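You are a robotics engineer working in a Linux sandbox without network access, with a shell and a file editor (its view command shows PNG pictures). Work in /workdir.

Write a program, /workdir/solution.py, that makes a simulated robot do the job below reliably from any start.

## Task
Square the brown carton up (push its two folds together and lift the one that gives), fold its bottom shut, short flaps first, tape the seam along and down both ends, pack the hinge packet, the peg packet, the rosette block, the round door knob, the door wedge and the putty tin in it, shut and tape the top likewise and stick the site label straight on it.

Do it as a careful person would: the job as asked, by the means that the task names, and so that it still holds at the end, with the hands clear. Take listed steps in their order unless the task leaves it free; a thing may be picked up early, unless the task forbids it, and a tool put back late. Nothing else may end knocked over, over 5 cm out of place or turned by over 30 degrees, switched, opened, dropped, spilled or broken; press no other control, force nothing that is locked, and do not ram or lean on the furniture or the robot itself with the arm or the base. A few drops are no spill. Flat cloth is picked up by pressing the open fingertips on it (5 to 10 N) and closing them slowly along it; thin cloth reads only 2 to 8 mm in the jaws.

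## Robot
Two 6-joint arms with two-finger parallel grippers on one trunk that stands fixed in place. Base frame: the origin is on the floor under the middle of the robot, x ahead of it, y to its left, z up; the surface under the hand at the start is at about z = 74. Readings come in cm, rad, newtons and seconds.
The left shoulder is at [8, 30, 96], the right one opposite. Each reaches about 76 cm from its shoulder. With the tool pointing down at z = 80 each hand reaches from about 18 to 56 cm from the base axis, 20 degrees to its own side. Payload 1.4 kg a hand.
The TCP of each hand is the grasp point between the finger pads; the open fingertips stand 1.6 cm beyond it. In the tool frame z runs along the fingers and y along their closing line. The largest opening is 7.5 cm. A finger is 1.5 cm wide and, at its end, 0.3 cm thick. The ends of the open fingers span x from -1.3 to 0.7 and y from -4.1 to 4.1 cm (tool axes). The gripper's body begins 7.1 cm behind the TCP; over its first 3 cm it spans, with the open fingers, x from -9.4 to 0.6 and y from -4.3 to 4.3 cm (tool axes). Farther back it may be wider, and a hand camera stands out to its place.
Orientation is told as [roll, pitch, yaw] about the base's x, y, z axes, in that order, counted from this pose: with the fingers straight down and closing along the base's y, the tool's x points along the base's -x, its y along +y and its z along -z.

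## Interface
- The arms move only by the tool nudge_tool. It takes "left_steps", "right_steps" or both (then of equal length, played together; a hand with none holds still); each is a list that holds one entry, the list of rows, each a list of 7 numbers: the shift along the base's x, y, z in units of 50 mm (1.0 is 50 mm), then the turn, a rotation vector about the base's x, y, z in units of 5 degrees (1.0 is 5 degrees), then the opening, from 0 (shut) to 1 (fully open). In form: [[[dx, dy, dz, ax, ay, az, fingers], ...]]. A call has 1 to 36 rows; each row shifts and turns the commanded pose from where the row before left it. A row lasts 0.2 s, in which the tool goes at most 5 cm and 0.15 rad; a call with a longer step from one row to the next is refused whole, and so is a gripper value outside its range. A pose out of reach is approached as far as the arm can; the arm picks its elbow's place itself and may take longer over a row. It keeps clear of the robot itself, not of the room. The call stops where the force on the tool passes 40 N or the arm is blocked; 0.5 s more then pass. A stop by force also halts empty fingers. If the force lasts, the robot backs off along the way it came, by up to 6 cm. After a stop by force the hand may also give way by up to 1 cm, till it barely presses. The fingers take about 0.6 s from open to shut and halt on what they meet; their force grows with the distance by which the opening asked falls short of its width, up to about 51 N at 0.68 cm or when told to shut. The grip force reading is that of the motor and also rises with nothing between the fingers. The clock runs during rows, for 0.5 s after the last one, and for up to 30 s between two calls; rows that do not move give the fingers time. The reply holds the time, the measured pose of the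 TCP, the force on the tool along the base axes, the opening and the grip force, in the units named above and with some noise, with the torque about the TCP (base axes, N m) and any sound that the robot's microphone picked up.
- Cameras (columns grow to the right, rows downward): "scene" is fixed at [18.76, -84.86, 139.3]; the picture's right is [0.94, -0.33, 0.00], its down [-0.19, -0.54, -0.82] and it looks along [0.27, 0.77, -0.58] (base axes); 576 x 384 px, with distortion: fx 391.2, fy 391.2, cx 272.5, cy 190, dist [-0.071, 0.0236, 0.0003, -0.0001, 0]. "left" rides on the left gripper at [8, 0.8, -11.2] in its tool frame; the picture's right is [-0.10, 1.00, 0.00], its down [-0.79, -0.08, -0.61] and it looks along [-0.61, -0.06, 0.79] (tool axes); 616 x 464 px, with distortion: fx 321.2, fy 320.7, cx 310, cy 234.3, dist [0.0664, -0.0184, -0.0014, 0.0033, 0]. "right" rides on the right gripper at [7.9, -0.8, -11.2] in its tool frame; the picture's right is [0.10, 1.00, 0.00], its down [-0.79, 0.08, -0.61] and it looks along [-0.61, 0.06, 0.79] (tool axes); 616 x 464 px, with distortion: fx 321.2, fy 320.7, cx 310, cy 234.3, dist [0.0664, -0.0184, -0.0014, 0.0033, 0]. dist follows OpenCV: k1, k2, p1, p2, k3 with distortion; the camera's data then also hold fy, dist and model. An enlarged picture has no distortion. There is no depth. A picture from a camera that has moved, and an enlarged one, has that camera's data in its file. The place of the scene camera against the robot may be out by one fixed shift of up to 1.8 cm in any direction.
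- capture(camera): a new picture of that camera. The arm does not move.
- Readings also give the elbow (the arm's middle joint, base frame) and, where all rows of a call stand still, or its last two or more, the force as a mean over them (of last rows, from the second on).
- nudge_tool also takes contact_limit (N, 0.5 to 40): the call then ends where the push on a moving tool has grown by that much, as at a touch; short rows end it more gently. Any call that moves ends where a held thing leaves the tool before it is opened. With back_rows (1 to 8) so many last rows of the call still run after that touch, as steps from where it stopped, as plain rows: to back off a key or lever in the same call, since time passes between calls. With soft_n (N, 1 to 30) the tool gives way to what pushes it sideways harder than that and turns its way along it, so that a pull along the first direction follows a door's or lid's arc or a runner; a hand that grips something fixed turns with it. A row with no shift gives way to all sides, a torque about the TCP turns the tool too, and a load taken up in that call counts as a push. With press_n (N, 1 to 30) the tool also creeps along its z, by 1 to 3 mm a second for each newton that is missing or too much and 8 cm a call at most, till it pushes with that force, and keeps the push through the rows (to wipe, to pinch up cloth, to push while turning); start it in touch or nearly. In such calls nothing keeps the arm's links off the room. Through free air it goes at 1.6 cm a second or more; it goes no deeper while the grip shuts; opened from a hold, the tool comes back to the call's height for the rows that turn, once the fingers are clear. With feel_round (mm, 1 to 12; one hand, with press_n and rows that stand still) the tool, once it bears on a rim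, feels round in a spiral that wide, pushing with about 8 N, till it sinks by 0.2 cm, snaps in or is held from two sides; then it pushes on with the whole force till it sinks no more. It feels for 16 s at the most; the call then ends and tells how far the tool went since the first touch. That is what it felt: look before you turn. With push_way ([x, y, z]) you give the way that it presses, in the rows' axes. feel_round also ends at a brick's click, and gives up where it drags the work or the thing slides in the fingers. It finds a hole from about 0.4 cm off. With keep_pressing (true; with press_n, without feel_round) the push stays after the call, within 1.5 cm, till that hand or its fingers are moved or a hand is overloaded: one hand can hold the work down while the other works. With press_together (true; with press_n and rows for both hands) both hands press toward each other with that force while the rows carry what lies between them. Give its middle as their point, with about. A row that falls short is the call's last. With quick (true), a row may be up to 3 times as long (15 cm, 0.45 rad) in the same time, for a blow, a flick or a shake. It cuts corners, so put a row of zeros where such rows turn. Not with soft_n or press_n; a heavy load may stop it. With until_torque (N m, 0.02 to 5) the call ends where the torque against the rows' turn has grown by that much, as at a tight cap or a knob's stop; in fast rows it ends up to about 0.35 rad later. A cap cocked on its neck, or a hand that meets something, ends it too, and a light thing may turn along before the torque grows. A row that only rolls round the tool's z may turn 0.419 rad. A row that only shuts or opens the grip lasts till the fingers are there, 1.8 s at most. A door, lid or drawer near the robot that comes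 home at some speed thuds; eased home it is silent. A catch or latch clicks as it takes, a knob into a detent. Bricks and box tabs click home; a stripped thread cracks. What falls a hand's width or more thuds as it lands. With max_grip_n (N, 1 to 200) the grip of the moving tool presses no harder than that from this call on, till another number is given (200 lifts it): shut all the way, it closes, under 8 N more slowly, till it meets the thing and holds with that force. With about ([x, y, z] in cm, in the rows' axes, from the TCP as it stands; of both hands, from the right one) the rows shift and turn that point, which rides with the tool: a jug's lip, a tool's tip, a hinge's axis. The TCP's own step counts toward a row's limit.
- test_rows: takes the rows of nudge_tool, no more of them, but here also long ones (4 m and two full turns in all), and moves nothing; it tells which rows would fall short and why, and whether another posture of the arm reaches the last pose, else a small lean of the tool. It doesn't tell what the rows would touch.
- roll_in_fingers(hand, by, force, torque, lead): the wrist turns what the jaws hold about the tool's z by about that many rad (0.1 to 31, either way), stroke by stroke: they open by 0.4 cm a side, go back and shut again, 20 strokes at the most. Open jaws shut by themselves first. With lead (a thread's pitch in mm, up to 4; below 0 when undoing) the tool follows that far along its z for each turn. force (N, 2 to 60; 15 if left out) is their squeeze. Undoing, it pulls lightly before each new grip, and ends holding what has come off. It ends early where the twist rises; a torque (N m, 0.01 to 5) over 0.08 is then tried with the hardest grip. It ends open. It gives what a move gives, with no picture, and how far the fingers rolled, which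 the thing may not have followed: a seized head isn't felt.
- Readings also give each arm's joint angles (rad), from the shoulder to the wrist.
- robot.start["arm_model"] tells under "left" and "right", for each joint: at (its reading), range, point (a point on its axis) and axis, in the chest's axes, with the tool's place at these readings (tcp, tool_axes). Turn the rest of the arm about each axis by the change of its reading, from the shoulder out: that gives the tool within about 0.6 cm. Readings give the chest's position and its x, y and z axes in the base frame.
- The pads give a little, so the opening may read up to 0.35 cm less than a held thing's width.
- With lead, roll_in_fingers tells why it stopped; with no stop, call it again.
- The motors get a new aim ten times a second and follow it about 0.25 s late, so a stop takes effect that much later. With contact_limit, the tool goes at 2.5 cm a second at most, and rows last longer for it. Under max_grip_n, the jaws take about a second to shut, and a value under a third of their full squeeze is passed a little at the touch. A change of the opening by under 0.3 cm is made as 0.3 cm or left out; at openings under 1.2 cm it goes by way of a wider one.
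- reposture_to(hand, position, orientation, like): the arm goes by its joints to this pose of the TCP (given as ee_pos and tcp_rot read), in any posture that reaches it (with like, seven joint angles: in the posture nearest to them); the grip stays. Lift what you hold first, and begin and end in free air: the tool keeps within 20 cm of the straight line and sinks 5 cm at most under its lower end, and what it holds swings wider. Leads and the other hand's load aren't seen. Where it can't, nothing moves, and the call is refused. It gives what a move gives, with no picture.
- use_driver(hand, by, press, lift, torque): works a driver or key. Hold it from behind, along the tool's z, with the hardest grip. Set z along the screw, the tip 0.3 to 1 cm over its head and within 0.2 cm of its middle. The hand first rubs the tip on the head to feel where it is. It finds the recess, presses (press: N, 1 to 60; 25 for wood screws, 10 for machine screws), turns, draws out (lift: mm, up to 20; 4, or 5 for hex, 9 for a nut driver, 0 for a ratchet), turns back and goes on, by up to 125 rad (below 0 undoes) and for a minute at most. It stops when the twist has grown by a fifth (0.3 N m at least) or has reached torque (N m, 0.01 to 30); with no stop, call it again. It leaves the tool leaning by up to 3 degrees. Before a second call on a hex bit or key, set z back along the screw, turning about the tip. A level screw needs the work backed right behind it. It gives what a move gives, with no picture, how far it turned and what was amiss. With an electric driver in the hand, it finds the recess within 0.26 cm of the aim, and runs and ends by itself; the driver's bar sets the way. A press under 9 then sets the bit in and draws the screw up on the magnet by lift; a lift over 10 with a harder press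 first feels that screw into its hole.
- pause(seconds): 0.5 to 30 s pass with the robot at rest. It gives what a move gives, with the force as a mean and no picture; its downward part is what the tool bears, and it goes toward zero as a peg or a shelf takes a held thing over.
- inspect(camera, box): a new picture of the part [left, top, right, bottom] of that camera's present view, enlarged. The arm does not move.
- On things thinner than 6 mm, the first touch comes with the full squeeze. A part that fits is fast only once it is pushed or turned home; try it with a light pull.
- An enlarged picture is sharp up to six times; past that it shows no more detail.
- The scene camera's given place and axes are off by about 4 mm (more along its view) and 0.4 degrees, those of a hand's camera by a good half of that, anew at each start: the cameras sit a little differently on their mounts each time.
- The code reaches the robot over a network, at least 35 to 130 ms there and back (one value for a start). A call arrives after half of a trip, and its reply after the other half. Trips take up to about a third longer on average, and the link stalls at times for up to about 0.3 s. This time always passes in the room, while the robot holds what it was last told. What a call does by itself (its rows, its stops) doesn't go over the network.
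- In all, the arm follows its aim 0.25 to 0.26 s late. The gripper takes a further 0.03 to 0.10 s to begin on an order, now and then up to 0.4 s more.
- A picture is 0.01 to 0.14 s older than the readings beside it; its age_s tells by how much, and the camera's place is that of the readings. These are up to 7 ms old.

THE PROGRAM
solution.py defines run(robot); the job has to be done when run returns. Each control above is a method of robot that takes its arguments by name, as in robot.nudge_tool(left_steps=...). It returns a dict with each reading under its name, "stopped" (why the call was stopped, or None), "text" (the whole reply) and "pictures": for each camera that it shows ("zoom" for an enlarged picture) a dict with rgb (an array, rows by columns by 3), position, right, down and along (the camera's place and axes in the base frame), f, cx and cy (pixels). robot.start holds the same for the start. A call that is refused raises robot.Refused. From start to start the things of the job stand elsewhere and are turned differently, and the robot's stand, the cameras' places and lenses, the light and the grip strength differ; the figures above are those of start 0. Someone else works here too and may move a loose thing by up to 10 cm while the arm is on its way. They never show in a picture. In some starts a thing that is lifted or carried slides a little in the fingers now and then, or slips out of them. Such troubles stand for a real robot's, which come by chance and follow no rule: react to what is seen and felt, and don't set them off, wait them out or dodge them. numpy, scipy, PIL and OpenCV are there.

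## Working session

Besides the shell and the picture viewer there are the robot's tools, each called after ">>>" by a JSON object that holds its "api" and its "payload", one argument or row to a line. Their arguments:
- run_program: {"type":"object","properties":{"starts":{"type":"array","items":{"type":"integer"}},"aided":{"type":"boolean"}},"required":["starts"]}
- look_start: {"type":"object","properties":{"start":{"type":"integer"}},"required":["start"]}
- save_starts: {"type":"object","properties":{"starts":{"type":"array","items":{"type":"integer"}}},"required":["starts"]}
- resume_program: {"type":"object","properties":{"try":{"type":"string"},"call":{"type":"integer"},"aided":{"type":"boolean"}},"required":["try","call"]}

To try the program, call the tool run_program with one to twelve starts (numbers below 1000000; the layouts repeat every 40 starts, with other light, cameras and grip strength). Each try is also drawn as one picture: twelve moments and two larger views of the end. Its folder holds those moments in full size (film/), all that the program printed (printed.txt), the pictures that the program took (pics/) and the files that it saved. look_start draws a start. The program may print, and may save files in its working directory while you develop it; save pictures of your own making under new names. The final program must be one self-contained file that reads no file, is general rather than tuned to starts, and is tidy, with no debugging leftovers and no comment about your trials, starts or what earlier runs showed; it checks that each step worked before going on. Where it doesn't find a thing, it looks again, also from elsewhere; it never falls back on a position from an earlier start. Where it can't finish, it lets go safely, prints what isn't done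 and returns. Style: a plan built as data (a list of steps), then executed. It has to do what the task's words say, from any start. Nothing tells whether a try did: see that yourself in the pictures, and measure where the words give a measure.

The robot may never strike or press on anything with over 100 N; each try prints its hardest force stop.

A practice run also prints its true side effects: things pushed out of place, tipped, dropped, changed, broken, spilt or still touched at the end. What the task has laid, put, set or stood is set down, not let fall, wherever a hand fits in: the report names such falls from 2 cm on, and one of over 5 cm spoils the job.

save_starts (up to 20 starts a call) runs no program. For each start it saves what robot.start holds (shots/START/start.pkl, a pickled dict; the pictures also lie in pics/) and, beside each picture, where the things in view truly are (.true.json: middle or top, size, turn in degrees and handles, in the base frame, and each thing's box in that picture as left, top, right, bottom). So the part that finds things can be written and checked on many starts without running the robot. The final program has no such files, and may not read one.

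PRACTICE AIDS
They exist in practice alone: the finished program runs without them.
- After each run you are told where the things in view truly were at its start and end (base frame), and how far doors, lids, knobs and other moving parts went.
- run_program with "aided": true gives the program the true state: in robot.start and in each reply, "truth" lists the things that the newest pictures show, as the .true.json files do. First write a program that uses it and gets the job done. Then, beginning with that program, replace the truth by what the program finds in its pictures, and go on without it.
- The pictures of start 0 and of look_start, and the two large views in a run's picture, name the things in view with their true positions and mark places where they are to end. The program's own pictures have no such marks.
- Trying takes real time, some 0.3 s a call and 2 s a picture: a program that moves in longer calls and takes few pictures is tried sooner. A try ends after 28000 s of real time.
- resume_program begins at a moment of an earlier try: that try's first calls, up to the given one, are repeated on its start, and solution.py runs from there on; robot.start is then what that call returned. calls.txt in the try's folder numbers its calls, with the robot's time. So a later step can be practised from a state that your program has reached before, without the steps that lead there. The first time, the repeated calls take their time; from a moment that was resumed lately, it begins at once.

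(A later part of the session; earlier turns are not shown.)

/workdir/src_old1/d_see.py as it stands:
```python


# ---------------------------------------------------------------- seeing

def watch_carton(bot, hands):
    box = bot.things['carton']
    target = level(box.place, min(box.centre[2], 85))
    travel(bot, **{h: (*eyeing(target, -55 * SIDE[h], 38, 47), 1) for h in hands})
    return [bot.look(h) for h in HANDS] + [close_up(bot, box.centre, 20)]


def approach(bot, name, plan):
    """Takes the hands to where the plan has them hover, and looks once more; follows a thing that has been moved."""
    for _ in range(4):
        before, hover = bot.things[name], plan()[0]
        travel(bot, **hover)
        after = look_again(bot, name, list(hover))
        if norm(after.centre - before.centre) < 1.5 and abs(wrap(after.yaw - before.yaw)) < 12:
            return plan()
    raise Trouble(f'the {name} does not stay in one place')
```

```bash
cd /workdir && cat src/c_room.py src/d_see.py
```

```text
# ---------------------------------------------------------------- the things and the room between them

LONG, SHORT, WALL, FLAP, CARD = 12.0, 8.5, 5.05, 8.4, 0.35
ITEMS = {'hinge packet': (8.0, 4.8, 2.8), 'peg packet': (7.5, 4.5, 3.4), 'rosette block': (5.6, 5.6, 2.4),
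         'round door knob': (4.8, 4.8, 3.9), 'door wedge': (8.4, 3.6, 3.0), 'putty tin': (5.4, 5.4, 3.4)}
TURNS = {'hinge packet': 180, 'peg packet': 180, 'rosette block': 90, 'round door knob': 0, 'door wedge': 360, 'putty tin': 0}
SIZES = {**ITEMS, 'gun': (30.7, 12.5, 5.8), 'feeder': (15.2, 12.0, 7.5)}


def prism(corners, foot, top, paint):
    """The faces and edges of an upright prism; `top` may give each corner a height of its own."""
    low, high = (np.column_stack([corners, np.broadcast_to(z, len(corners))]) for z in (foot, top))
    n, after = len(corners), np.roll(np.arange(len(corners)), -1)
    faces = [*np.stack([low, low[after], high[after], high], 1)] + [high[[i, i + 1, n - 2 - i, n - 1 - i]] for i in range(n // 2 - 1)]
    edges = [np.stack(ends, 1) for ends in [(low, low[after]), (high, high[after])] + [(low, high)] * (n == 4)]
    return np.array(faces), np.vstack(edges), [paint] * len(faces)


def slab(x0, x1, width, foot, top, paint, y=0.0):
    return prism([(x, y + s * width / 2) for x, s in ((x0, -1), (x0, 1), (x1, 1), (x1, -1))], foot, top, paint)


def drum(radius, foot, top, paint, x=0.0, y=0.0):
    return prism([(x + radius * cos(a), y + radius * sin(a)) for a in range(0, 360, 30)], foot, top, paint)


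SHAPES = {
    'hinge packet': [slab(-4, 4, 4.8, 0, 2.8, 'blue')],
    'peg packet': [slab(-3.75, 3.75, 4.5, 0, 3.4, 'green')],
    'rosette block': [slab(-2.8, 2.8, 5.6, 0, 2.0, 'mahogany')],
    'round door knob': [drum(2.2, 0, 0.4, 'black'), drum(2.42, 2.4, 3.2, 'black')],
    'door wedge': [slab(-4.2, 4.2, 3.6, 0, [3.4, 3.4, 0.3, 0.3], 'pine')],
    'putty tin': [drum(2.74, 0, 3.4, 'red')],
    'gun': [slab(-15.35, -3, 3.0, 1.7, 4.1, 'blue', -1.7), drum(5.5, 0.5, 5.3, 'orange', 3.4, 0.8),
            drum(3.7, 5.3, 5.4, 'blue', 3.4, 0.8), drum(1.2, 0.4, 5.4, None, 14.15, -5.05)],
    'feeder': [slab(-4.4, 7.6, 11.8, 0, 7.3, None), slab(-6.7, 4.7, 7.6, 7.5, 7.51, 'white')],
}


class Thing:
    """An upright block of the given size, by default standing on the table."""

    def __init__(self, size, place, yaw=0.0, foot=TABLE, name=None):
        self.size, self.yaw, self.name = np.array(size, float), yaw, name
        self.centre = level(place, foot + size[2] / 2)

    @property
    def axes(self):
        return turn(Z, self.yaw)

    @property
    def foot(self):
        return self.centre[2] - self.size[2] / 2

    def block(self):
        return self

    def distance(self, points):
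        beyond = np.abs((points - self.centre) @ self.axes) - self.size / 2
        return norm(np.maximum(beyond, 0)) + np.minimum(beyond.max(-1), 0)

    def varied(self, change):
        return Thing(self.size, self.centre + vec(*change[:2], 0), wrap(self.yaw + change[2]), self.foot, self.name)

    def shape(self):
        faces, edges, paints = (np.concatenate(part) for part in zip(*SHAPES[self.name]))
        origin = level(self.centre, self.foot)
        return origin + faces @ self.axes.T, origin + edges @ self.axes.T, paints


class Carton:
    """The carton as twelve panels. Its own x runs along the short walls, y along the long ones, z to the upper end.

    A pitch of -90 lays that end toward the robot; a skew of -90 folds the walls flat.
    Flap angles (0 open, 90 shut) are those of the left, right, near and far flap.
    """

    def __init__(self, place, yaw, pitch=0.0, skew=0.0, upper=(0, 0, 0, 0), lower=(0, 0, 0, 0)):
        self.place, self.yaw, self.pitch, self.skew = level(place, TABLE), yaw, pitch, skew
        self.upper, self.lower = np.array(upper, float), np.array(lower, float)

    def but(self, **changes):
        return Carton(**{**vars(self), **changes})

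    @property
    def axes(self):
        return turn(Z, self.yaw) @ turn(Y, self.pitch)

    @property
    def centre(self):
        return self.place + Z * (CARD / 2 - (self.own_panels() @ self.axes[2]).min())

    def own_panels(self):
        short = vec(cos(self.skew), sin(self.skew), 0)
        walls = [(s * LONG * Y, short, SHORT, s * np.cross(short, Z), WALL - 0.2) for s in (1, -1)]
        walls += [(s * SHORT * short, Y, LONG, -s * X, WALL + 0.15) for s in (-1, 1)]
        walls = [(mid - inward * CARD / 2, along, half, inward, hinge) for mid, along, half, inward, hinge in walls]
        panels = [[mid + along * half * i + Z * hinge * j for i, j in ((-1, -1), (1, -1), (1, 1), (-1, 1))]
                  for mid, along, half, _, hinge in walls]
        for end, angles in ((Z, self.upper), (-Z, self.lower)):
            for (mid, along, half, inward, hinge), angle in zip(walls, angles):
                flap = FLAP * (end * cos(angle) + inward * sin(angle))
                panels.append([mid + end * hinge + along * (half - 0.3) * i + flap * j
                               for i, j in ((-1, 0), (1, 0), (1, 1), (-1, 1))])
        return np.array(panels)

    def panels(self):
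        return self.centre + self.own_panels() @ self.axes.T

    def varied(self, change):
        return self.but(place=self.place + vec(*change[:2], 0), yaw=self.yaw + change[2],
                        skew=max(-88.0, self.skew + change[3]), upper=np.minimum(self.upper + change[4:8], [170, 170, 91, 91]))

    def shape(self):
        panels = self.panels()
        normals = np.cross(panels[:, 1] - panels[:, 0], panels[:, 3] - panels[:, 0])[:, None]
        faces = np.vstack([panels + side * normals / norm(normals)[..., None] for side in (CARD / 2, -CARD / 2)])
        return faces, np.stack([faces, np.roll(faces, -1, 1)], 2).reshape(-1, 2, 3), np.array(['card'] * 24)

    def block(self):
        corners = (self.panels().reshape(-1, 3) - self.place) @ turn(Z, self.yaw)
        low, high = corners.min(0) - CARD / 2, corners.max(0) + CARD / 2
        return Thing(high - low, self.place + turn(Z, self.yaw) @ (low + high) / 2, self.yaw)


PLATFORM = Thing((29, 91, 10.2), (2.5, 0), foot=76)
FINGER = np.array([(0.4, -1.3), (-0.4, -1.3), (0.3, 0), (-1.5, 0), (0.1, 1.3), (-2.6, 1.3), (-0.2, 2.6), (-3.9, 2.6),
                   (-0.4, 4.2), (-3, 4.2), (-5.7, 4.2), (-8.3, 5.2)])
PALM = np.array([(x, y, -7, 1.8) for x in (-1, -4.4, -7.8) for y in (-2.7, 0, 2.7)]
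                + [(-4.4, 0, z, 3.1) for z in (-10.5, -13.5, -16.6)]
                + [(8, 0, -11.2, 1.8), (5, 0, -11, 0.8), (2, 0, -11, 0.8)])


def line(a, b, count):
    return np.linspace(a, b, count)


def balls(points, radius):
    return np.column_stack([points, np.broadcast_to(radius, len(points))])


def moved(spheres, p, R):
    return balls(p + spheres[:, :3] @ R.T, spheres[:, 3])


def body(hand, q, opening):
    """Spheres (centre and radius) that fill an arm with its hand."""
    p, R, points, axes = chain(hand, q)
    radius = 0.3 + 0.15 * (FINGER[:, 1] + 1.3)
    fingers = [np.column_stack([FINGER[:, 0], s * (opening / 2 + radius - 0.15), -FINGER[:, 1], radius]) for s in (1, -1)]
    motor = SIDE[hand] * axes[4] * 7.2
    return np.vstack([moved(np.vstack([*fingers, PALM]), p, R), balls(line(points[4], points[4] + motor, 3), 3.1),
                      balls(line(points[3], points[3] + motor, 2), 3.3), balls(line(points[3], points[2], 7), 4.3),
                      balls(line(points[2], points[1], 6), 5.0)])


def gap(a, b):
    return (cdist(a[:, :3], b[:, :3]) - a[:, 3:] - b[:, 3]).min()


def room(spheres, blocks):
    return min((block.distance(spheres[:, :3]) - spheres[:, 3]).min() for block in blocks)


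class Limb:
    """The other arm, as something to keep clear of."""

    def __init__(self, arm):
        self.spheres = np.vstack([body(arm.hand, joints(arm.hand, *arm.aim)[0], 7.5 * arm.grip), moved(arm.held, *arm.aim)])

    def distance(self, points):
        return (cdist(points, self.spheres[:, :3]) - self.spheres[:, 3]).min(1)


def blocks_of(bot, *but):
    return [thing.block() for name, thing in bot.things.items() if name not in but]


def clearance(bot, hand, pose, opening, blocks, least=0.0):
    """How far the arm and what it holds keep from the blocks, the table and the platform; below 0 out of reach."""
    q, margin = joints(hand, *pose)
    if margin < least:
        return 30 * margin - 5
    spheres = body(hand, q, opening)
    plain = room(spheres[:-3], [PLATFORM])
    spheres = np.vstack([spheres, moved(bot.arm[hand].held, *pose)])
    return min(plain, room(spheres, blocks or [PLATFORM]), (spheres[:, 2] - spheres[:, 3]).min() - TABLE + 1.5)


def ways_between(hand, start, end):
    """Ways from pose to pose: through the joints, then over rising heights, then by postures off to the side."""
    for height in (0, 86, 92, 98, 104, 110):
        rise, fall = ([(q, R) for q in line(p, level(p, max(p[2], height)), int(max(height - p[2], 0) / 3) + 1)]
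                      for p, R in (start, end))
        rise, fall = ([part[0]] + [pose for pose in part[1:] if joints(hand, *pose)[1] > 0] for part in (rise, fall))
        yield rise[1:] + swing(hand, rise[-1], fall[-1]) + fall[-2::-1]
    chance, ends = np.random.default_rng(0), np.array([joints(hand, *pose)[0] for pose in (start, end)])
    for spread in line(0.15, 0.5, 120):
        q = chance.dirichlet((1, 1)) @ ends + spread * chance.normal(size=6)
        by = chain(hand, np.clip(q, LIMITS[:, 0] + 0.1, LIMITS[:, 1] - 0.1))[:2]
        yield swing(hand, start, by) + swing(hand, by, end)


def route(bot, hand, end, opening, blocks):
    """The first way to a pose that keeps clear of all things; at its ends it may be as near as they are."""
    start = bot.arm[hand].aim
    width = 7.5 * max(opening, bot.arm[hand].grip)
    least = min(0.01, reach(hand, (start, end))) - 0.01
    ends = [(pose[0], clearance(bot, hand, pose, width, blocks, least)) for pose in (start, end)]
    best = (-np.inf, None)
    for way in ways_between(hand, start, end):
        spare = np.inf
        for pose in way:
            asked = min(2.5, *(free - 0.3 + 0.25 * norm(pose[0] - p) for p, free in ends))
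            spare = min(spare, clearance(bot, hand, pose, width, blocks, least) - asked)
            if spare < best[0]:
                break
        if spare > best[0] + 0.2 or spare >= 0:
            best = spare, way
        if spare >= 0:
            break
    require(best[0] > -3, f'no free way for the {hand} hand')
    return [(*pose, opening) for pose in best[1]]


def travel(bot, **goals):
    """Takes hands through free air to (position, axes, opening); one after the other where they would meet."""
    def least_gap(stages):
        at = {h: bot.arm[h].aim for h in HANDS}
        gaps = []
        for stage in stages:
            for k in range(max(map(len, stage.values()))):
                at.update({h: way[min(k, len(way) - 1)][:2] for h, way in stage.items()})
                gaps.append(gap(*(body(h, joints(h, *at[h])[0], 7.5) for h in HANDS)))
        return min(min(gaps), 3.0)

    for arm in [bot.arm[h] for h in HANDS if h not in goals and not norm(bot.arm[h].push) and not bot.arm[h].holds]:
        if any(room(body(h, joints(h, *goal[:2])[0], 7.5), [Limb(arm)]) < 2 for h, goal in goals.items()):
            goals[arm.hand] = *posture(arm.hand, ASIDE), 1
    blocks = blocks_of(bot) + [Limb(bot.arm[h]) for h in HANDS if h not in goals]
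    ways = {h: route(bot, h, goal[:2], goal[2], blocks) for h, goal in goals.items()}
    singly = [{h: way} for h, way in ways.items()]
    stages = max(([ways], singly, singly[::-1]), key=least_gap)
    if len(goals) == 2 and least_gap(stages) < 1:
        for hand, other, goal in (('right', bot.left, (*posture('right', ASIDE), goals['right'][2])),
                                  ('left', bot.right, goals['left']), ('right', bot.left, goals['right'])):
            bot.go(hand, *route(bot, hand, goal[:2], goal[2], blocks + [Limb(other)]), step=4.5, turn_step=0.14)
    else:
        for stage in stages:
            bot.move(**stage, step=4.5, turn_step=0.14)
    bot.regain()


def eyeing(target, bearing, slope, distance):
    """The tool pose whose camera sees a point beside the fingers, looking along a bearing and down a slope."""
    out = -turn(Z, bearing) @ X
    R = end_on(out, 90 - slope - 20)
    return target + distance * (out * cos(slope) + Z * sin(slope)) - R @ vec(8, 0, -11.2), R


def end_on(out, lean):
    """Tool axes for a hand that leans toward `out` and closes across it, with its camera on that side."""
    return frame(-Z * cos(lean) - out * sin(lean), np.cross(out, Z))


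def against(edge, way, R, depth):
    """The TCP at which shut fingers, pushing along `way` with their tips `depth` below a level edge, touch it."""
    h = np.linspace(-1.6, 4.6, 63)
    back = np.interp(h, [-1.6, 0, 2.5, 3.8, 4.6], [-0.6, -2, -4.5, -6.5, -9.4])
    rims = np.vstack([np.column_stack([x, s * (0.79 + 0.305 * h), -h]) for x in (back, 0.59 - 0.07 * h) for s in (1, -1)])
    rims = rims @ R.T
    height, along = rims[:, 2].min() + depth, np.cross(Z, way)
    return edge - Z * height - way * (rims[rims[:, 2] <= height] @ way).max() - along * (1.2 * R[:, 2] @ along)


# ---------------------------------------------------------------- finding the things

CELL = 0.4
AHEAD, ACROSS = np.arange(12, 80, CELL), np.arange(-76, 76, CELL)
BENDS = {'skew': vec(15, 0, 0, 0, 0), 'short flaps': vec(0, 20, 20, 0, 0), 'long flaps': vec(0, 0, 0, 15, 15)}


def table_tones(views):
    """The tones of the table in one camera's pictures: of all that lies on it, it is the plainest."""
    grid = sheet(line(40, 66, 27), line(-45, 60, 100), TABLE)
    seen = np.vstack([tones(view.sample(view.rgb, grid))[view.sample(view.free, grid) > 250] for view in views])
    middle = np.median(seen[seen[:, 1] - seen[:, 2] < np.median(seen[:, 1] - seen[:, 2])], 0)
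    for _ in range(3):
        middle = np.median(seen[norm(seen[:, 1:] - middle[1:]) < 0.07], 0)
    return middle


def best_fit(guesses, views, spread, others):
    """The best fit from several first guesses, each in the pictures that show it best; none may lie in another thing."""
    faces, best = [other.shape()[0] for other in others], (guesses[0], -1.0)
    for guess in guesses:
        probe = Probe(guess)
        ranked = sorted(views, key=lambda view: -probe.weights(guess, view, faces)[0].sum() / norm(guess.centre - view.eye))
        thing, merit = fit(guess, ranked[:5], spread, others)
        if merit > best[1] and all(other.block().distance(level(thing.centre, TABLE + 0.3)) > 0 for other in others):
            best = thing, merit
    return best


class Survey:
    """Pictures of the whole table, merged into views from above."""

    def __init__(self, views):
        self.views, self.tops = views, {}

    def from_above(self, height):
        """The tones that most pictures agree on at a height, on a level grid; not a number where none shows it."""
        if height not in self.tops:
            grid, layers = sheet(AHEAD, ACROSS, TABLE + height), []
            for view in self.views:
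                shown = (norm(grid - view.eye) < 3 * (view.eye[2] - TABLE - height)) & (view.sample(view.free, grid) > 250)
                layers.append(np.where(shown[..., None], tones(view.sample(view.rgb, grid)) - view.table, np.nan))
            self.tops[height] = np.ma.median(np.ma.masked_invalid(layers), 0).filled(np.nan)
        return self.tops[height]

    def edges(self):
        """How near the table comes to the robot, and how far it goes to the right and to the left."""
        def onset(strip, count):
            return np.argmax(np.convolve(strip, [1] * 8 + [-1] * 8, 'same')[:count])

        bare = np.nan_to_num(likeness(self.from_above(0), 'table'), nan=-1) > 0
        front = np.mean([AHEAD[onset(bare[:, np.abs(ACROSS - y) < 10].mean(1), 75)] for y in (-35, 35)])
        strip = bare[(AHEAD > front + 2) & (AHEAD < 70)].mean(0)
        return front, ACROSS[onset(strip, 85)], ACROSS[-1 - onset(strip[::-1], 70)]

    def patches(self, height, paint, size, allowed):
        """The middles of the patches that best suit a paint, the best one first."""
        like = np.nan_to_num(likeness(self.from_above(height), paint), nan=-1).astype(np.float32)
        like, grid = cv2.GaussianBlur(like, (0, 0), size / 3 / CELL) - 3 * ~allowed, sheet(AHEAD, ACROSS, TABLE)
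        for _ in range(4):
            middle = grid[np.unravel_index(like.argmax(), like.shape)]
            like[norm(grid - middle) < size + 2] = -9
            yield middle

    def guesses(self, name, allowed):
        """For each likely place of a thing, the ways in which it may lie there."""
        if name == 'carton':
            return ([Carton(p, 8, -90, -88)] for p in self.patches(0, 'card', 22, allowed))
        if name == 'gun':
            return ([Thing(SIZES[name], p - turn(Z, yaw) @ ROLL, yaw, name=name) for yaw in range(0, 360, 90)]
                    for p in self.patches(4, 'orange', 9, allowed))
        if name == 'feeder':
            return ([Thing(SIZES[name], p, yaw, name=name) for yaw in (-20, 15)]
                    for p in self.patches(7.5, 'white', 8, allowed & (ACROSS < -15) & (AHEAD < 70)[:, None]))
        return ([Thing(SIZES[name], p, yaw, name=name) for yaw in range(0, TURNS[name], 90) or [0]]
                for p in self.patches(2.3, SHAPES[name][0][2][0], 4, allowed))

    def seek(self, name, others, edges):
        """Finds a thing anywhere on the table by its paint; returns it with the merit of its fit."""
        grid, (front, right, left) = sheet(AHEAD, ACROSS, TABLE), edges
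        x, y = grid[..., 0], grid[..., 1]
        allowed = np.all([x > front, x < 77, y > right, y < left] + [other.block().distance(grid) > 0.5 for other in others], 0)
        fits = []
        for guesses in self.guesses(name, allowed):
            fits.append(best_fit(guesses, self.views, [2, 2, 25 * bool(TURNS.get(name, 1))], others))
            if fits[-1][1] > 0.1:
                break
        return max(fits, key=lambda found: found[1])


def others_than(bot, name):
    return [thing for other, thing in bot.things.items() if other != name]


def look_round(bot, hands, shift):
    """New pictures of the whole table, from those postures of the survey, shifted a little, that are free."""
    views = []
    for degrees in SURVEY:
        poses = {h: posture(h, np.add(degrees, [shift, 0, -abs(shift), 0, 0, 0])) for h in hands}
        poses = {h: (*pose, bot.arm[h].idle()) for h, pose in poses.items() if clearance(bot, h, pose, 7.5, blocks_of(bot)) > 3}
        if poses:
            travel(bot, **poses)
            views += [bot.look(h) for h in poses]
    travel(bot, **{h: (*posture(h, REST), bot.arm[h].idle()) for h in hands})
    return views


def take_stock(bot):
    """Finds the edges of the table and all things of the job."""
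    survey = Survey(bot.known['survey'])
    edges = bot.known['edges'] = survey.edges()
    bot.known['work place'] = vec(np.clip(edges[0] + 11, 39, 45), 0, TABLE)
    for name in ('carton', 'gun', 'feeder', *ITEMS):
        bot.things.pop(name, None)
        for shift in (0, -12, 10):
            survey = Survey(survey.views + look_round(bot, HANDS, shift)) if shift else survey
            thing, merit = survey.seek(name, others_than(bot, name), edges)
            seen(bot, name, thing, merit)
            if merit > 0:
                break
        require(merit > 0, f'the {name} is not found')
        bot.things[name] = thing


def refit(bot, name, views, bends=(), guess=None, least=0.0):
    """Looks for a thing where it is expected and, since it may have been moved, round about. True if it is there."""
    guess, others, turns = guess or bot.things[name], others_than(bot, name), bool(TURNS.get(name, 1))
    give = sum((BENDS[bend] for bend in bends), np.r_[0, 4 * (guess.upper < 80)] * (guess.skew > -80)) if name == 'carton' else []
    spreads = ((1.5, 6), (5, 16)) if least >= 0 else ((1.5, 6),)
    thing, merit = max((best_fit([guess], views, np.r_[shift, shift, angle * turns, give], others) for shift, angle in spreads),
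                       key=lambda found: found[1])
    seen(bot, name, thing, merit, views)
    if merit > least:
        bot.things[name], bot.known['last fit'] = thing, (views, merit)
    return merit > least


def watch(bot, name, hands, aside):
    """Takes the hands to where their cameras see a thing well, and takes a picture with each."""
    thing, blocks, goals = bot.things[name], blocks_of(bot), {}
    target = level(thing.centre, min(thing.centre[2], 85))
    for h in hands:
        if name == 'carton':
            bearing, slope, distance = -55 * SIDE[h], 38, 47
        else:
            bearing, slope, distance = heading(target - vec(6, 30 * SIDE[h], 0)), 60, 36
        options = [(eyeing(target, bearing + aside + 15 * i, slope + 10 * j, distance + 6 * k), i * i + j * j + k * k)
                   for i in range(-2, 3) for j in range(-2, 3) for k in (-1, 0, 1, 2)]
        options.sort(key=lambda option: option[1] + 200 * max(0, 0.1 - joints(h, *option[0])[1]))
        goals[h] = (*max(options[:30], key=lambda option: min(3, clearance(bot, h, option[0], 7.5, blocks)))[0], bot.arm[h].idle())
    travel(bot, **goals)
    return [bot.look(h) for h in hands]


def find(bot, name, *bends, hands=HANDS):
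    """Finds a thing anew: from where it is best seen, then from other sides, then all over the table."""
    views = []
    for aside in (0, 25, -25):
        views += watch(bot, name, hands, aside)
        if refit(bot, name, views, bends):
            return bot.things[name]
    if name != 'carton':
        return search(bot, name, hands)
    box, before = bot.things[name], bot.known['carton before']
    mishaps = [before, box.but(pitch=-90 - box.pitch), *(box.but(yaw=box.yaw + angle) for angle in (45, 90, -45))]
    found = any(refit(bot, name, views, bends, guess, 0.03) for guess in mishaps) or refit(bot, name, views[:2], bends, least=-0.05)
    require(found, 'the carton is not where and as it should be')
    return bot.things[name]


def search(bot, name, hands):
    """Looks for a thing all over the table."""
    views = []
    for shift in (0, -12):
        views += look_round(bot, hands, shift)
        thing, merit = Survey(views).seek(name, others_than(bot, name), bot.known['edges'])
        seen(bot, name, thing, merit, views)
        if merit > 0:
            bot.things[name] = thing
            return thing
    raise Trouble(f'the {name} is not found')


def approach(bot, name, plan):
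    """Takes the hands to where the plan has them hover, and looks once more; follows a thing that has been moved."""
    for _ in range(4):
        before, hover = bot.things[name], plan()[0]
        travel(bot, **hover)
        if not refit(bot, name, [bot.look(h) for h in hover]):
            find(bot, name, hands=list(hover))
            travel(bot, **plan()[0])
        after = bot.things[name]
        if norm(after.centre - before.centre) < 1.5 and abs(wrap(after.yaw - before.yaw, TURNS.get(name, 360) or 1)) < 12:
            return plan()
    raise Trouble(f'the {name} does not stay in one place')
```

```bash
cd /workdir && cat src/e_carton.py src/f_turn.py
```

```text
# ---------------------------------------------------------------- making up the carton

def reach(hand, poses):
    return min(joints(hand, *pose[:2])[1] for pose in poses)


def first_in_reach(hand, options, poses_of):
    """The first option whose poses are well within reach, or else the best one."""
    return max(options, key=lambda option: min(0.15, reach(hand, poses_of(option))))


def squaring_place(bot):
    """Where the flat carton leaves the right hand room beside the feeder and the left one room before the robot."""
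    flat = bot.things['carton']
    least = max(45.0, bot.known['edges'][0] + 16.7 + 7 * sin(max(flat.yaw, 0)))
    return vec(max(flat.place[0], least), min(flat.place[1], max(1.0, bot.things['feeder'].centre[1] + 39)), TABLE)


def shove_right(bot):
    """Two left fingertips push the flat carton by its left fold, on a curve that takes out some of its turn."""
    def plan():
        flat, blocks = bot.things['carton'], blocks_of(bot, 'carton')
        fold = flat.place + (LONG + SHORT + 1.3) * flat.axes[:, 1] + 0.3 * Z

        def merit(option):
            p, R = option
            return min(0.3, *(room(body('left', joints('left', p + up * Z, R)[0], 6), blocks) for up in (0, 2, 4))) + \
                10 * min(0.1, reach('left', [(p + 5 * Z, R)]))

        tools = [turn(Z, flat.yaw) @ turn(X, roll) @ rpy(0, 0, -90) for roll in (-20, -12, -5)]
        p, R = max(((tip(fold + aside * flat.axes[:, 2], R), R) for aside in (0, 1, -1) for R in tools), key=merit)
        return dict(left=(p + 5 * Z, R, 0.8)), flat, p, R

    _, flat, p, R = approach(bot, 'carton', plan)
    bot.go('left', (p,), step=1.2, settle=2)
    way, place, yaw = [], flat.place, flat.yaw
    while place[1] > squaring_place(bot)[1] + 0.5:
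        place, yaw = place - turn(Z, yaw) @ Y, yaw - np.clip(yaw, -0.8, 0.8)
        F = turn(Z, yaw - flat.yaw)
        way.append((place + F @ (p - 0.7 * flat.axes[:, 1] - flat.place), F @ R))
    show(bot, 'low', ['left']); bot.look('right')
    bot.go('left', *way, step=1, settle=1)
    show(bot, 'far', ['left']); bot.look('right'); spy(bot, 'far')
    bot.go('left', (bot.left.aim[0] + Y + 5 * Z,))
    bot.things['carton'] = flat.but(place=place, yaw=yaw)


def shove_ahead(bot):
    """A left fingertip pushes the flat carton away from the robot by the middle of its near edge."""
    def plan():
        flat = bot.things['carton']
        R = turn(Z, flat.yaw) @ turn(Y, -8) @ rpy(0, 0, -90)
        p = tip(flat.place + (WALL + FLAP + 1.5) * flat.axes[:, 2] + 0.4 * Z, R)
        return dict(left=(p + 5 * Z, R, 1)), flat, p

    _, flat, p = approach(bot, 'carton', plan)
    ahead, distance = -flat.axes[:, 2], squaring_place(bot)[0] - flat.place[0]
    bot.go('left', (None, None, 0), (p,), step=1.2, settle=2)
    show(bot, 'low', ['left'])
    bot.go('left', (p + (distance + 1.2) * ahead,), step=1, settle=1)
    show(bot, 'far', ['left']); bot.look('right'); spy(bot, 'far')
    bot.go('left', (p + distance * ahead + 5 * Z,), step=2)
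    bot.things['carton'] = flat.but(place=flat.place + distance * ahead)


def bring_carton(bot):
    """Slides the flat carton to where both hands have room to work on it."""
    for _ in range(7):
        ahead, right = np.abs(squaring_place(bot) - bot.things['carton'].place)[:2]
        if ahead < 1.2 and right < 3.8:
            return
        (shove_ahead if right < 3 else shove_right)(bot)
        find(bot, 'carton')
    raise Trouble('the flat carton is out of the way of the hands')


def prong(flat, angle, R, depth, push=0.0, down=0.0):
    """The pose at which the lower of the open right fingers bears the right fold, raised by an angle."""
    right = -flat.axes[:, 1]
    up, out = right * cos(angle) + Z * sin(angle), right * sin(angle) - Z * cos(angle)
    hinge = flat.place + (LONG + SHORT * sin(flat.skew)) * right + CARD * Z
    corner = hinge + CARD * out + 2 * SHORT * up + 2 * flat.axes[:, 2]
    slope = max(angle, 60)
    return tip(corner - depth * (right * cos(slope) + Z * sin(slope)) + 2.5 * R[:, 1], R), R, 5 / 7.5, -push * right - down * Z


def on_ledge(flat, lean, out, z):
    """The pose of the shut left fingers at the ledge where the lower long flap of the flat carton stands out."""
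    R = turn(Z, flat.yaw) @ turn(Y, -lean) @ rpy(0, 0, -90)
    p = flat.place - (1.5 + SHORT * sin(flat.skew)) * flat.axes[:, 1] + (WALL + FLAP + 0.15 + out) * flat.axes[:, 2]
    return tip(level(p, z), R), R


def press_ledge(bot, flat):
    """From a touch of the table: goes in just over the lower flap till it meets the upper one, presses down and leans back."""
    def stage(lean, out, z, push=NONE):
        return *on_ledge(flat, lean, out, table + z), 0, push

    table, height = bot.left.tips()[2], 0.68
    for _ in range(4):
        bot.go('left', stage(18, 1.3, 0.8), stage(18, 0.9, height), step=0.5, settle=2)
        bot.go('left', stage(18, -0.7, height), step=0.5)
        note('ledge', table - TABLE, bot.left.tips()[2] - table)
        bot.go('left', stage(18, -0.7, 0.35, -5 * Z), step=0.3)
        sunk = bot.left.tips()[2] - table
        note('pressed', sunk)
        if 0.08 < sunk < 0.55:
            return bot.go('left', stage(33, -0.8, 0.4, -10 * Z - 2 * flat.axes[:, 2]), turn_step=0.07)
        height -= np.sign(sunk - 0.3) * 0.17
        bot.go('left', stage(18, -0.3, 1.6), stage(18, 1.3, 1.6), step=0.8)
    raise Trouble('the fingertip does not find the edge of the lower flap')


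def square_up(bot):
    """Pushes the right fold of the flat carton toward the left one, lifts it and bends the walls past square.

    A left fingertip holds the other side down, by the ledge where the lower long flap stands out.
    """
    def plan():
        flat = bot.things['carton']
        right, start = -flat.axes[:, 1], 90 + flat.skew
        forks = [turn(Z, flat.yaw) @ turn(X, 30) @ rpy(0, pitch) for pitch in range(-12, -56, -6)]
        RR = first_in_reach('right', forks, lambda R: [prong(flat, angle, R, 2.2) for angle in (40, 90, 139)])
        fold = prong(flat, start, RR, 0.2 + start / 20)[0]
        return dict(left=(*on_ledge(flat, 18, 1.3, TABLE + 6), 1), right=(fold + 1.5 * right + 6 * Z, RR, 1)), flat, fold

    hover, flat, fold = approach(bot, 'carton', plan)
    right, start, R = -flat.axes[:, 1], 90 + flat.skew, hover['right'][1]
    beside, touch = fold + 1.5 * right, (None, None, None, -3 * Z)
    bot.move([(*hover['left'][:2], 0), on_ledge(flat, 18, 1.3, TABLE + 1)], [(*hover['right'][:2], 5 / 7.5), (beside + Z,)], step=1.2, settle=1)
    bot.move([on_ledge(flat, 18, 1.3, TABLE), touch], [(beside - 0.3 * Z,), touch], step=0.4, rest=1)
    low = (bot.right.pose()[0][2] - fold[2] + 0.15) * Z
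    note('low', low[2], np.degrees(np.arcsin(R[0, 2])))
    press_ledge(bot, flat)
    bot.go('right', (beside + low, None, None, NONE), (fold + low,), (None, None, None, -4 * right), step=0.6)
    note('at fold', bot.right.pose()[0] - fold - low)
    rising = [prong(flat, angle, R, 0.2 + angle / 20, 4.5 - angle / 25) for angle in line(start, 40, 5)]
    bot.go('right', *[(p + low, *rest) for p, *rest in rising], step=0.8)
    spy(bot, '40')
    bot.go('right', *[prong(flat, angle, R, 2.2, 2.5) for angle in (55, 72, 90)], step=1.5)
    spy(bot, '90')
    bot.go('right', *[prong(flat, angle, R, 2.2, 2, down) for angle, down in ((105, 1), (120, 2), (132, 4), (139, 5))], step=1.5, rest=2)
    spy(bot, '139')
    bot.go('right', *[prong(flat, angle, R, 2.2) for angle in (125, 110, 95, 80)], step=1)
    p = prong(flat, 72, R, 1.2)[0]
    bot.move([(None, None, None, NONE), on_ledge(flat, 33, 1.5, TABLE + 3.5), on_ledge(flat, 33, 2, TABLE + 12)],
             [(p,), (p + 3 * right + 5 * Z,)], step=2)
    bot.things['carton'] = flat.but(place=flat.place + (SHORT * sin(flat.skew) + 1.5) * right, skew=-10.0)
    require(find(bot, 'carton', 'skew').skew > -30, 'the carton has not stayed open')


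def pinch(bot, *hands):
    """Shuts the fingers on a flap; where they halt early, they get a second and a third go."""
    for _ in range(3):
        bot.move(**{h: [(None, None, 0)] for h in hands}, rest=2)
        loose = [h for h in hands if bot.arm[h].opening > 0.6]
        if not loose:
            break
        note('loose', bot.left.opening, bot.right.opening)
        bot.move(**{h: [(None, None, min(1, bot.arm[h].opening / 7.5 + 0.15))] for h in loose}, rest=1)
    require(all(0.1 < bot.arm[h].opening < 1.2 for h in hands), 'a flap is not in the fingers')


def stand_up(bot):
    """Takes the lying carton by the flap of its roof, swings it upright clear of the table and stands it at the work place."""
    box, place = bot.things['carton'], bot.known['work place']
    up, along, toward = box.axes.T
    depth = WALL + 0.35 if box.lower[0] > 45 else WALL + FLAP + 0.15
    start = box.centre + (SHORT + 0.1) * (up * cos(box.skew) + along * sin(box.skew)) + 10.9 * toward
    end = place + (SHORT + 0.1) * turn(Z, box.skew) @ X

    def poses(hand, bearing):
        def stage(angle, lift):
            share = max(0, angle - 20) / 70
            F = turn(Z, box.yaw * (1 - share)) @ turn(Y, max(angle, 20))
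            height = TABLE + (10.9 + depth) * sin(angle) + (start[2] - TABLE) * cos(angle) + lift
            p = level((start - 1.5 * toward) * (1 - share) + end * share, height)
            return p + 4 * side * F @ Y, frame(F @ vec(cos(bearing), -side * sin(bearing), 0), side * F @ Z)

        side = SIDE[hand]
        at, (p, R) = (start + 4 * side * along, stage(0, 0)[1]), stage(90, -0.3)
        return dict(hover=[(at[0] + 4.8 * toward, at[1])], at=[at, (at[0] + 2 * Z, at[1]), stage(16, 1.2)],
                    swing=[stage(angle, 2.5) for angle in (26, 45, 60, 75, 90)], down=[(p, R)],
                    away=[(p + vec(-0.7, 2 * side, 5), turn(Y, -20) @ R), (p + vec(-10, 16 * side, 7), turn(Y, -25) @ R)])

    def merit(option):
        hand, way = option[0], poses(*option)
        free = min(clearance(bot, hand, pose, 5, blocks_of(bot, 'carton'), -1) for pose in way['hover'] + way['at'])
        return min(0.12, reach(hand, sum(way.values(), []))) + 0.1 * min(0.8, free) - abs(option[1] - 50) / 5000

    hand, bearing = max(((h, bearing) for h in HANDS for bearing in (40, 50, 60)), key=merit)
    way = poses(hand, bearing)
    note('grip', hand, bearing, merit((hand, bearing)))
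    travel(bot, **{hand: (*way['hover'][0], 0.7)})
    bot.go(hand, way['at'][0], step=2)
    spy(bot, 'at')
    bot.go(hand, (*way['at'][1], 0.45), way['at'][2], step=1, rest=1)
    pinch(bot, hand)
    spy(bot, 'pinch')
    bot.arm[hand].hold('carton')
    bot.go(hand, *way['swing'], step=2, rest=2)
    spy(bot, 'hang')
    bot.go(hand, *way['down'], step=0.8, settle=1)
    spy(bot, 'down')
    bot.arm[hand].hold(None)
    bot.go(hand, (None, None, 0.8), rest=3)
    bot.go(hand, *way['away'], step=1.5)
    bot.things['carton'] = box.but(place=place, yaw=0.0, pitch=0.0)
    find(bot, 'carton', 'skew')


def true_up(bot):
    """Pinches both short flaps, racks the walls past square and back, and breaks the creases of these flaps."""
    box, place = bot.things['carton'], bot.known['work place']
    height = box.centre[2] + 10.6

    def grip(hand, place, yaw, skew, up=0.0):
        return level(place + turn(Z, yaw) @ Y * LONG * SIDE[hand], height + up), rpy(0, -33, yaw + skew)

    def bent(hand, roll):
        (p, R), F = grip(hand, place, 0, 0), turn(X, roll)
        crease = level(p, box.centre[2] + WALL - 0.2)
        return crease + F @ (p - crease), F @ R

    travel(bot, **{h: (*grip(h, box.place, box.yaw, box.skew, 6), 1) for h in HANDS})
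    bot.both(lambda h: [grip(h, box.place, box.yaw, box.skew)], step=2.5)
    pinch(bot, *HANDS)
    bot.both(lambda h: [grip(h, place, -15, 45)])
    spy(bot, 'racked')
    bot.both(lambda h: [(*grip(h, place, 0, 0), 0, -2.5 * Z)], settle=0)
    for side in (1, -1):
        bot.both(lambda h: [bent(h, side * angle * (1 if SIDE[h] == side else 0.7)) for angle in (14, 28, 40, 20, 0)], step=1.5)
        spy(bot, 'creased')
    bot.both(lambda h: [(None, None, 0.6, NONE)], rest=2)
    bot.both(lambda h: [grip(h, place, 0, 0, 6)])
    bot.things['carton'] = box.but(place=place, yaw=0.0, skew=0.0, upper=(15, 15, 0, 0))
    require(abs(find(bot, 'carton', 'skew').skew) < 9, 'the carton is not square')


def fold_short_flaps(bot, depth, hold):
    """Folds both short flaps at once, far enough past shut that they spring back to lie level."""
    box = bot.things['carton']

    def stage(hand, angle, push=0.0, away=0.0):
        out = box.axes[:, 1] * SIDE[hand]
        R = end_on(out, np.interp(angle, [0, 90, 130, 160], [50, 45, 35, 12]))
        face = out * cos(angle) + Z * sin(angle)
        p = box.centre + out * (LONG + 0.15 + away) + Z * (WALL - 0.2) + 6.2 * (Z * cos(angle) - out * sin(angle))
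        return tip(p, R), R, 1, -push * face

    travel(bot, **{h: stage(h, 0, away=3)[:3] for h in HANDS})
    bot.both(lambda h: [stage(h, angle, 5.5 * min(1, angle / 45)) for angle in np.linspace(10, depth, 10)], step=1.5)
    bot.wait(hold)
    spy(bot, 'over')
    bot.both(lambda h: [stage(h, angle) for angle in (130, 110, 90, 70, 45)], step=1.5)
    bot.things['carton'] = box.but(upper=(88, 88, 0, 0))
    require(min(find(bot, 'carton', 'skew', 'short flaps').upper[:2]) > 60, 'the short flaps have sprung back')
    bot.things['carton'], bot.known['taped'] = bot.things['carton'].but(upper=(90, 90, 0, 0)), False


def fold_long_flaps(bot):
    """Bends both long flaps by their ends. The right fingers come to lie on the near flap, which frees the left hand
    to straddle the seam and hold both flaps shut."""
    box = bot.things['carton']
    goal = box.but(place=taping_place(bot), yaw=0.0, skew=0.0, upper=[90] * 4)
    shift = goal.place + 1.2 * X - box.place

    def stage(hand, angle, opening, push=0.0, share=1.0, back=0.0, up=0.0, roll=None, tilt=0.0):
        F = turn(Z, box.yaw + (goal.yaw - box.yaw) * share)
        out, side = F @ Y * SIDE[hand], -F @ X * SIDE[hand]
        lean, end, radius = {'left': (72, 9.8, 5.6), 'right': (60, 8.5, 6.0)}[hand]
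        face = side * cos(angle) + Z * sin(angle)
        R = turn(np.cross(side, Z), angle if roll is None else roll) @ end_on(out, lean + tilt)
        p = box.centre + shift * share + Z * (WALL + 0.15) + side * SHORT + out * (end + back)
        p = p + (radius + up) * (Z * cos(angle) - side * sin(angle)) + CARD / 2 * face
        return tip(p, R), R, opening / 7.5, -push * face

    def straddle(angle, push=0.0, up=0.0):
        half, R = np.interp(angle, [66, 90], [3.75, 2.7]), turn(Y, np.interp(angle, [62, 80], [-7, 0])) @ end_on(Y, 40)
        p = goal.centre + vec(0, 8.5, WALL + CARD + (SHORT + 0.1 - half) * cos(angle) / sin(angle) + up)
        return tip(p, R), R, half / 3.75, -push * Z

    start = 38 * (max(box.upper[2:]) > 20)
    travel(bot, **{h: stage(h, start, 6, share=0, back=4, up=2 * (not start), roll=max(start, 15 * (h == 'right')))[:3] for h in HANDS})
    bot.both(lambda h: [stage(h, start, 6, share=0)], settle=1)
    pinch(bot, *HANDS)
    bot.things['carton'] = goal.but(upper=(90, 90, 45, 45))
    spy(bot, 'pinch')
    bot.both(lambda h: [stage(h, max(angle, start), 0, push, share) for angle, push, share in
                        ((0, 0, 0.4), (12, 4, 0.5), (24, 6, 0.6), (36, 6, 0.8), (48, 5, 1))], step=1.5)
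    spy(bot, '48')
    bot.go('left', stage('left', 58, 0, 7, roll=56), stage('left', 68, 0, 8, roll=58), step=1.5)
    spy(bot, 'near')
    bot.go('right', stage('right', 56, 0, 7), stage('right', 63, 0, 10), step=1.5)
    spy(bot, 'trap')
    bot.move([stage('left', 63, 1.0, roll=56), stage('left', 63, 1.0, back=3, roll=50, tilt=2)], [stage('right', 63, 0, 13)], step=1.2)
    spy(bot, 'out')
    bot.go('left', stage('left', 35, 3, back=3, up=4, roll=15, tilt=-15), straddle(60, up=4.8), step=3)
    bot.go('left', straddle(60, up=1.2), straddle(62, 6), straddle(66, 15), step=1)
    spy(bot, 'straddle'); note('   height', bot.left.tips() - goal.centre - (WALL + CARD) * Z, bot.right.opening)
    bot.go('right', stage('right', 63, 0.9, 2), stage('right', 63, 0.9, back=4.5), stage('right', 50, 0.9, back=6, up=3, tilt=-8), step=1.5)
    spy(bot, 'right out')
    bot.go('left', straddle(73, 15), straddle(81, 16), straddle(90, 19), step=1)
    bot.things['carton'] = goal
    find(bot, 'carton', 'skew', hands=['right'])
    require(bot.known['last fit'][1] > 0.05, 'the long flaps are not shut')


# ---------------------------------------------------------------- turning the carton

def swivel(bot, half, lever, first, degrees, place):
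    """Turns the shut carton on the table: two fingers push opposite walls, each near one end of its wall."""
    box = bot.things['carton']
    top = box.centre[2] + WALL + CARD

    def stage(hand, share, push=0.0, away=0.0, up=0.0):
        out = turn(Z, first + degrees * share) @ X * SIDE[hand]
        edge = box.place + (place - box.place) * share + out * (half + CARD / 2 + away)
        edge = level(edge + np.cross(Z, out) * lever * np.sign(degrees), top + up)
        offset = edge - vec(6, 30 * SIDE[hand], top)
        R = rpy(0, -np.clip(2 * (norm(offset) - 37), 15, 35) - 1.5 * up, heading(offset))
        return against(edge, -out, R, 2.5), R, 0, -push * out

    travel(bot, **{h: stage(h, 0, away=1.6, up=5)[:3] for h in HANDS})
    bot.both(lambda h: [stage(h, 0, away=1.6), stage(h, 0)], step=2)
    count = int(abs(degrees) / 10) + 4
    bot.both(lambda h: [stage(h, share, 1.5) for share in line(0, 1, count + 1)[1:]], step=1.5, rest=1)
    spy(bot, 'swivel')
    bot.both(lambda h: [stage(h, 1, away=1.5), stage(h, 1, away=2, up=5)], step=2)
    bot.things['carton'] = box.but(place=place, yaw=box.yaw + degrees)
    find(bot, 'carton')


def swap_ends(bot):
    """From now on the carton counts as straight when it has been turned end for end."""
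    bot.things['carton'] = bot.things['carton'].but(yaw=bot.things['carton'].yaw - 180)


def set_straight(bot):
    """Turns and slides the shut carton till it stands straight at the taping place."""
    place = taping_place(bot)
    for _ in range(5):
        box = bot.things['carton']
        if abs(box.yaw) < 11 and norm(box.place - place) < 4:
            return
        if box.yaw < -100:
            swivel(bot, SHORT, 8, box.yaw + 180, -80 - box.yaw, place)
        else:
            swivel(bot, LONG, 5.5, box.yaw + 90, -box.yaw, place)
    raise Trouble('the carton does not come to stand straight')


def lay_over(bot):
    """Lays the carton on its far wall. Two fingertips nip it by the near edges of its end walls and lift it,
    so that it swings round between them till its open end faces the robot."""
    box = bot.things['carton']
    goal = box.but(place=vec(max(43, bot.known['work place'][0] - 1), -1, TABLE), yaw=0.0, pitch=90.0)
    nip = vec(-6.8, 0, -1.3)
    start, end = (at.centre + at.axes @ nip for at in (box, goal))

    def stage(hand, share, height, push=0.0, away=0.0):
        F = turn(Z, box.yaw * (1 - share))
        out, ahead = F @ Y * SIDE[hand], F @ turn(Y, 35 + 35 * share) @ X
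        R = frame(ahead * cos(40) - out * sin(40), SIDE[hand] * (ahead * sin(40) + out * cos(40)))
        return tip(level(start + (end - start) * share, height) + out * (LONG + CARD + 0.25 + away), R), R, 0, -push * out

    travel(bot, **{h: stage(h, 0, start[2] + 2, away=3)[:3] for h in HANDS})
    bot.both(lambda h: [stage(h, 0, start[2], away=0.8)], settle=2)
    bot.both(lambda h: [stage(h, 0, start[2]), stage(h, 0, start[2], 7.5)], step=0.6)
    spy(bot, 'nip', HANDS)
    bot.both(lambda h: [stage(h, 0.5, TABLE + 18, 7.5)], step=1)
    spy(bot, 'half', HANDS)
    bot.both(lambda h: [stage(h, 1, TABLE + 21, 7.5)], step=0.5, rest=6)
    spy(bot, 'hang', HANDS)
    bot.both(lambda h: [stage(h, 1, end[2] - 0.5, 7.5), stage(h, 1, end[2] - 0.5), stage(h, 1, end[2], away=1.5)], step=0.6)
    bot.both(lambda h: [stage(h, 1, end[2] + 4, away=3)])
    bot.things['carton'] = goal.but(pitch=-90.0, skew=-box.skew, upper=box.lower, lower=[90] * 4)
    find(bot, 'carton')
```

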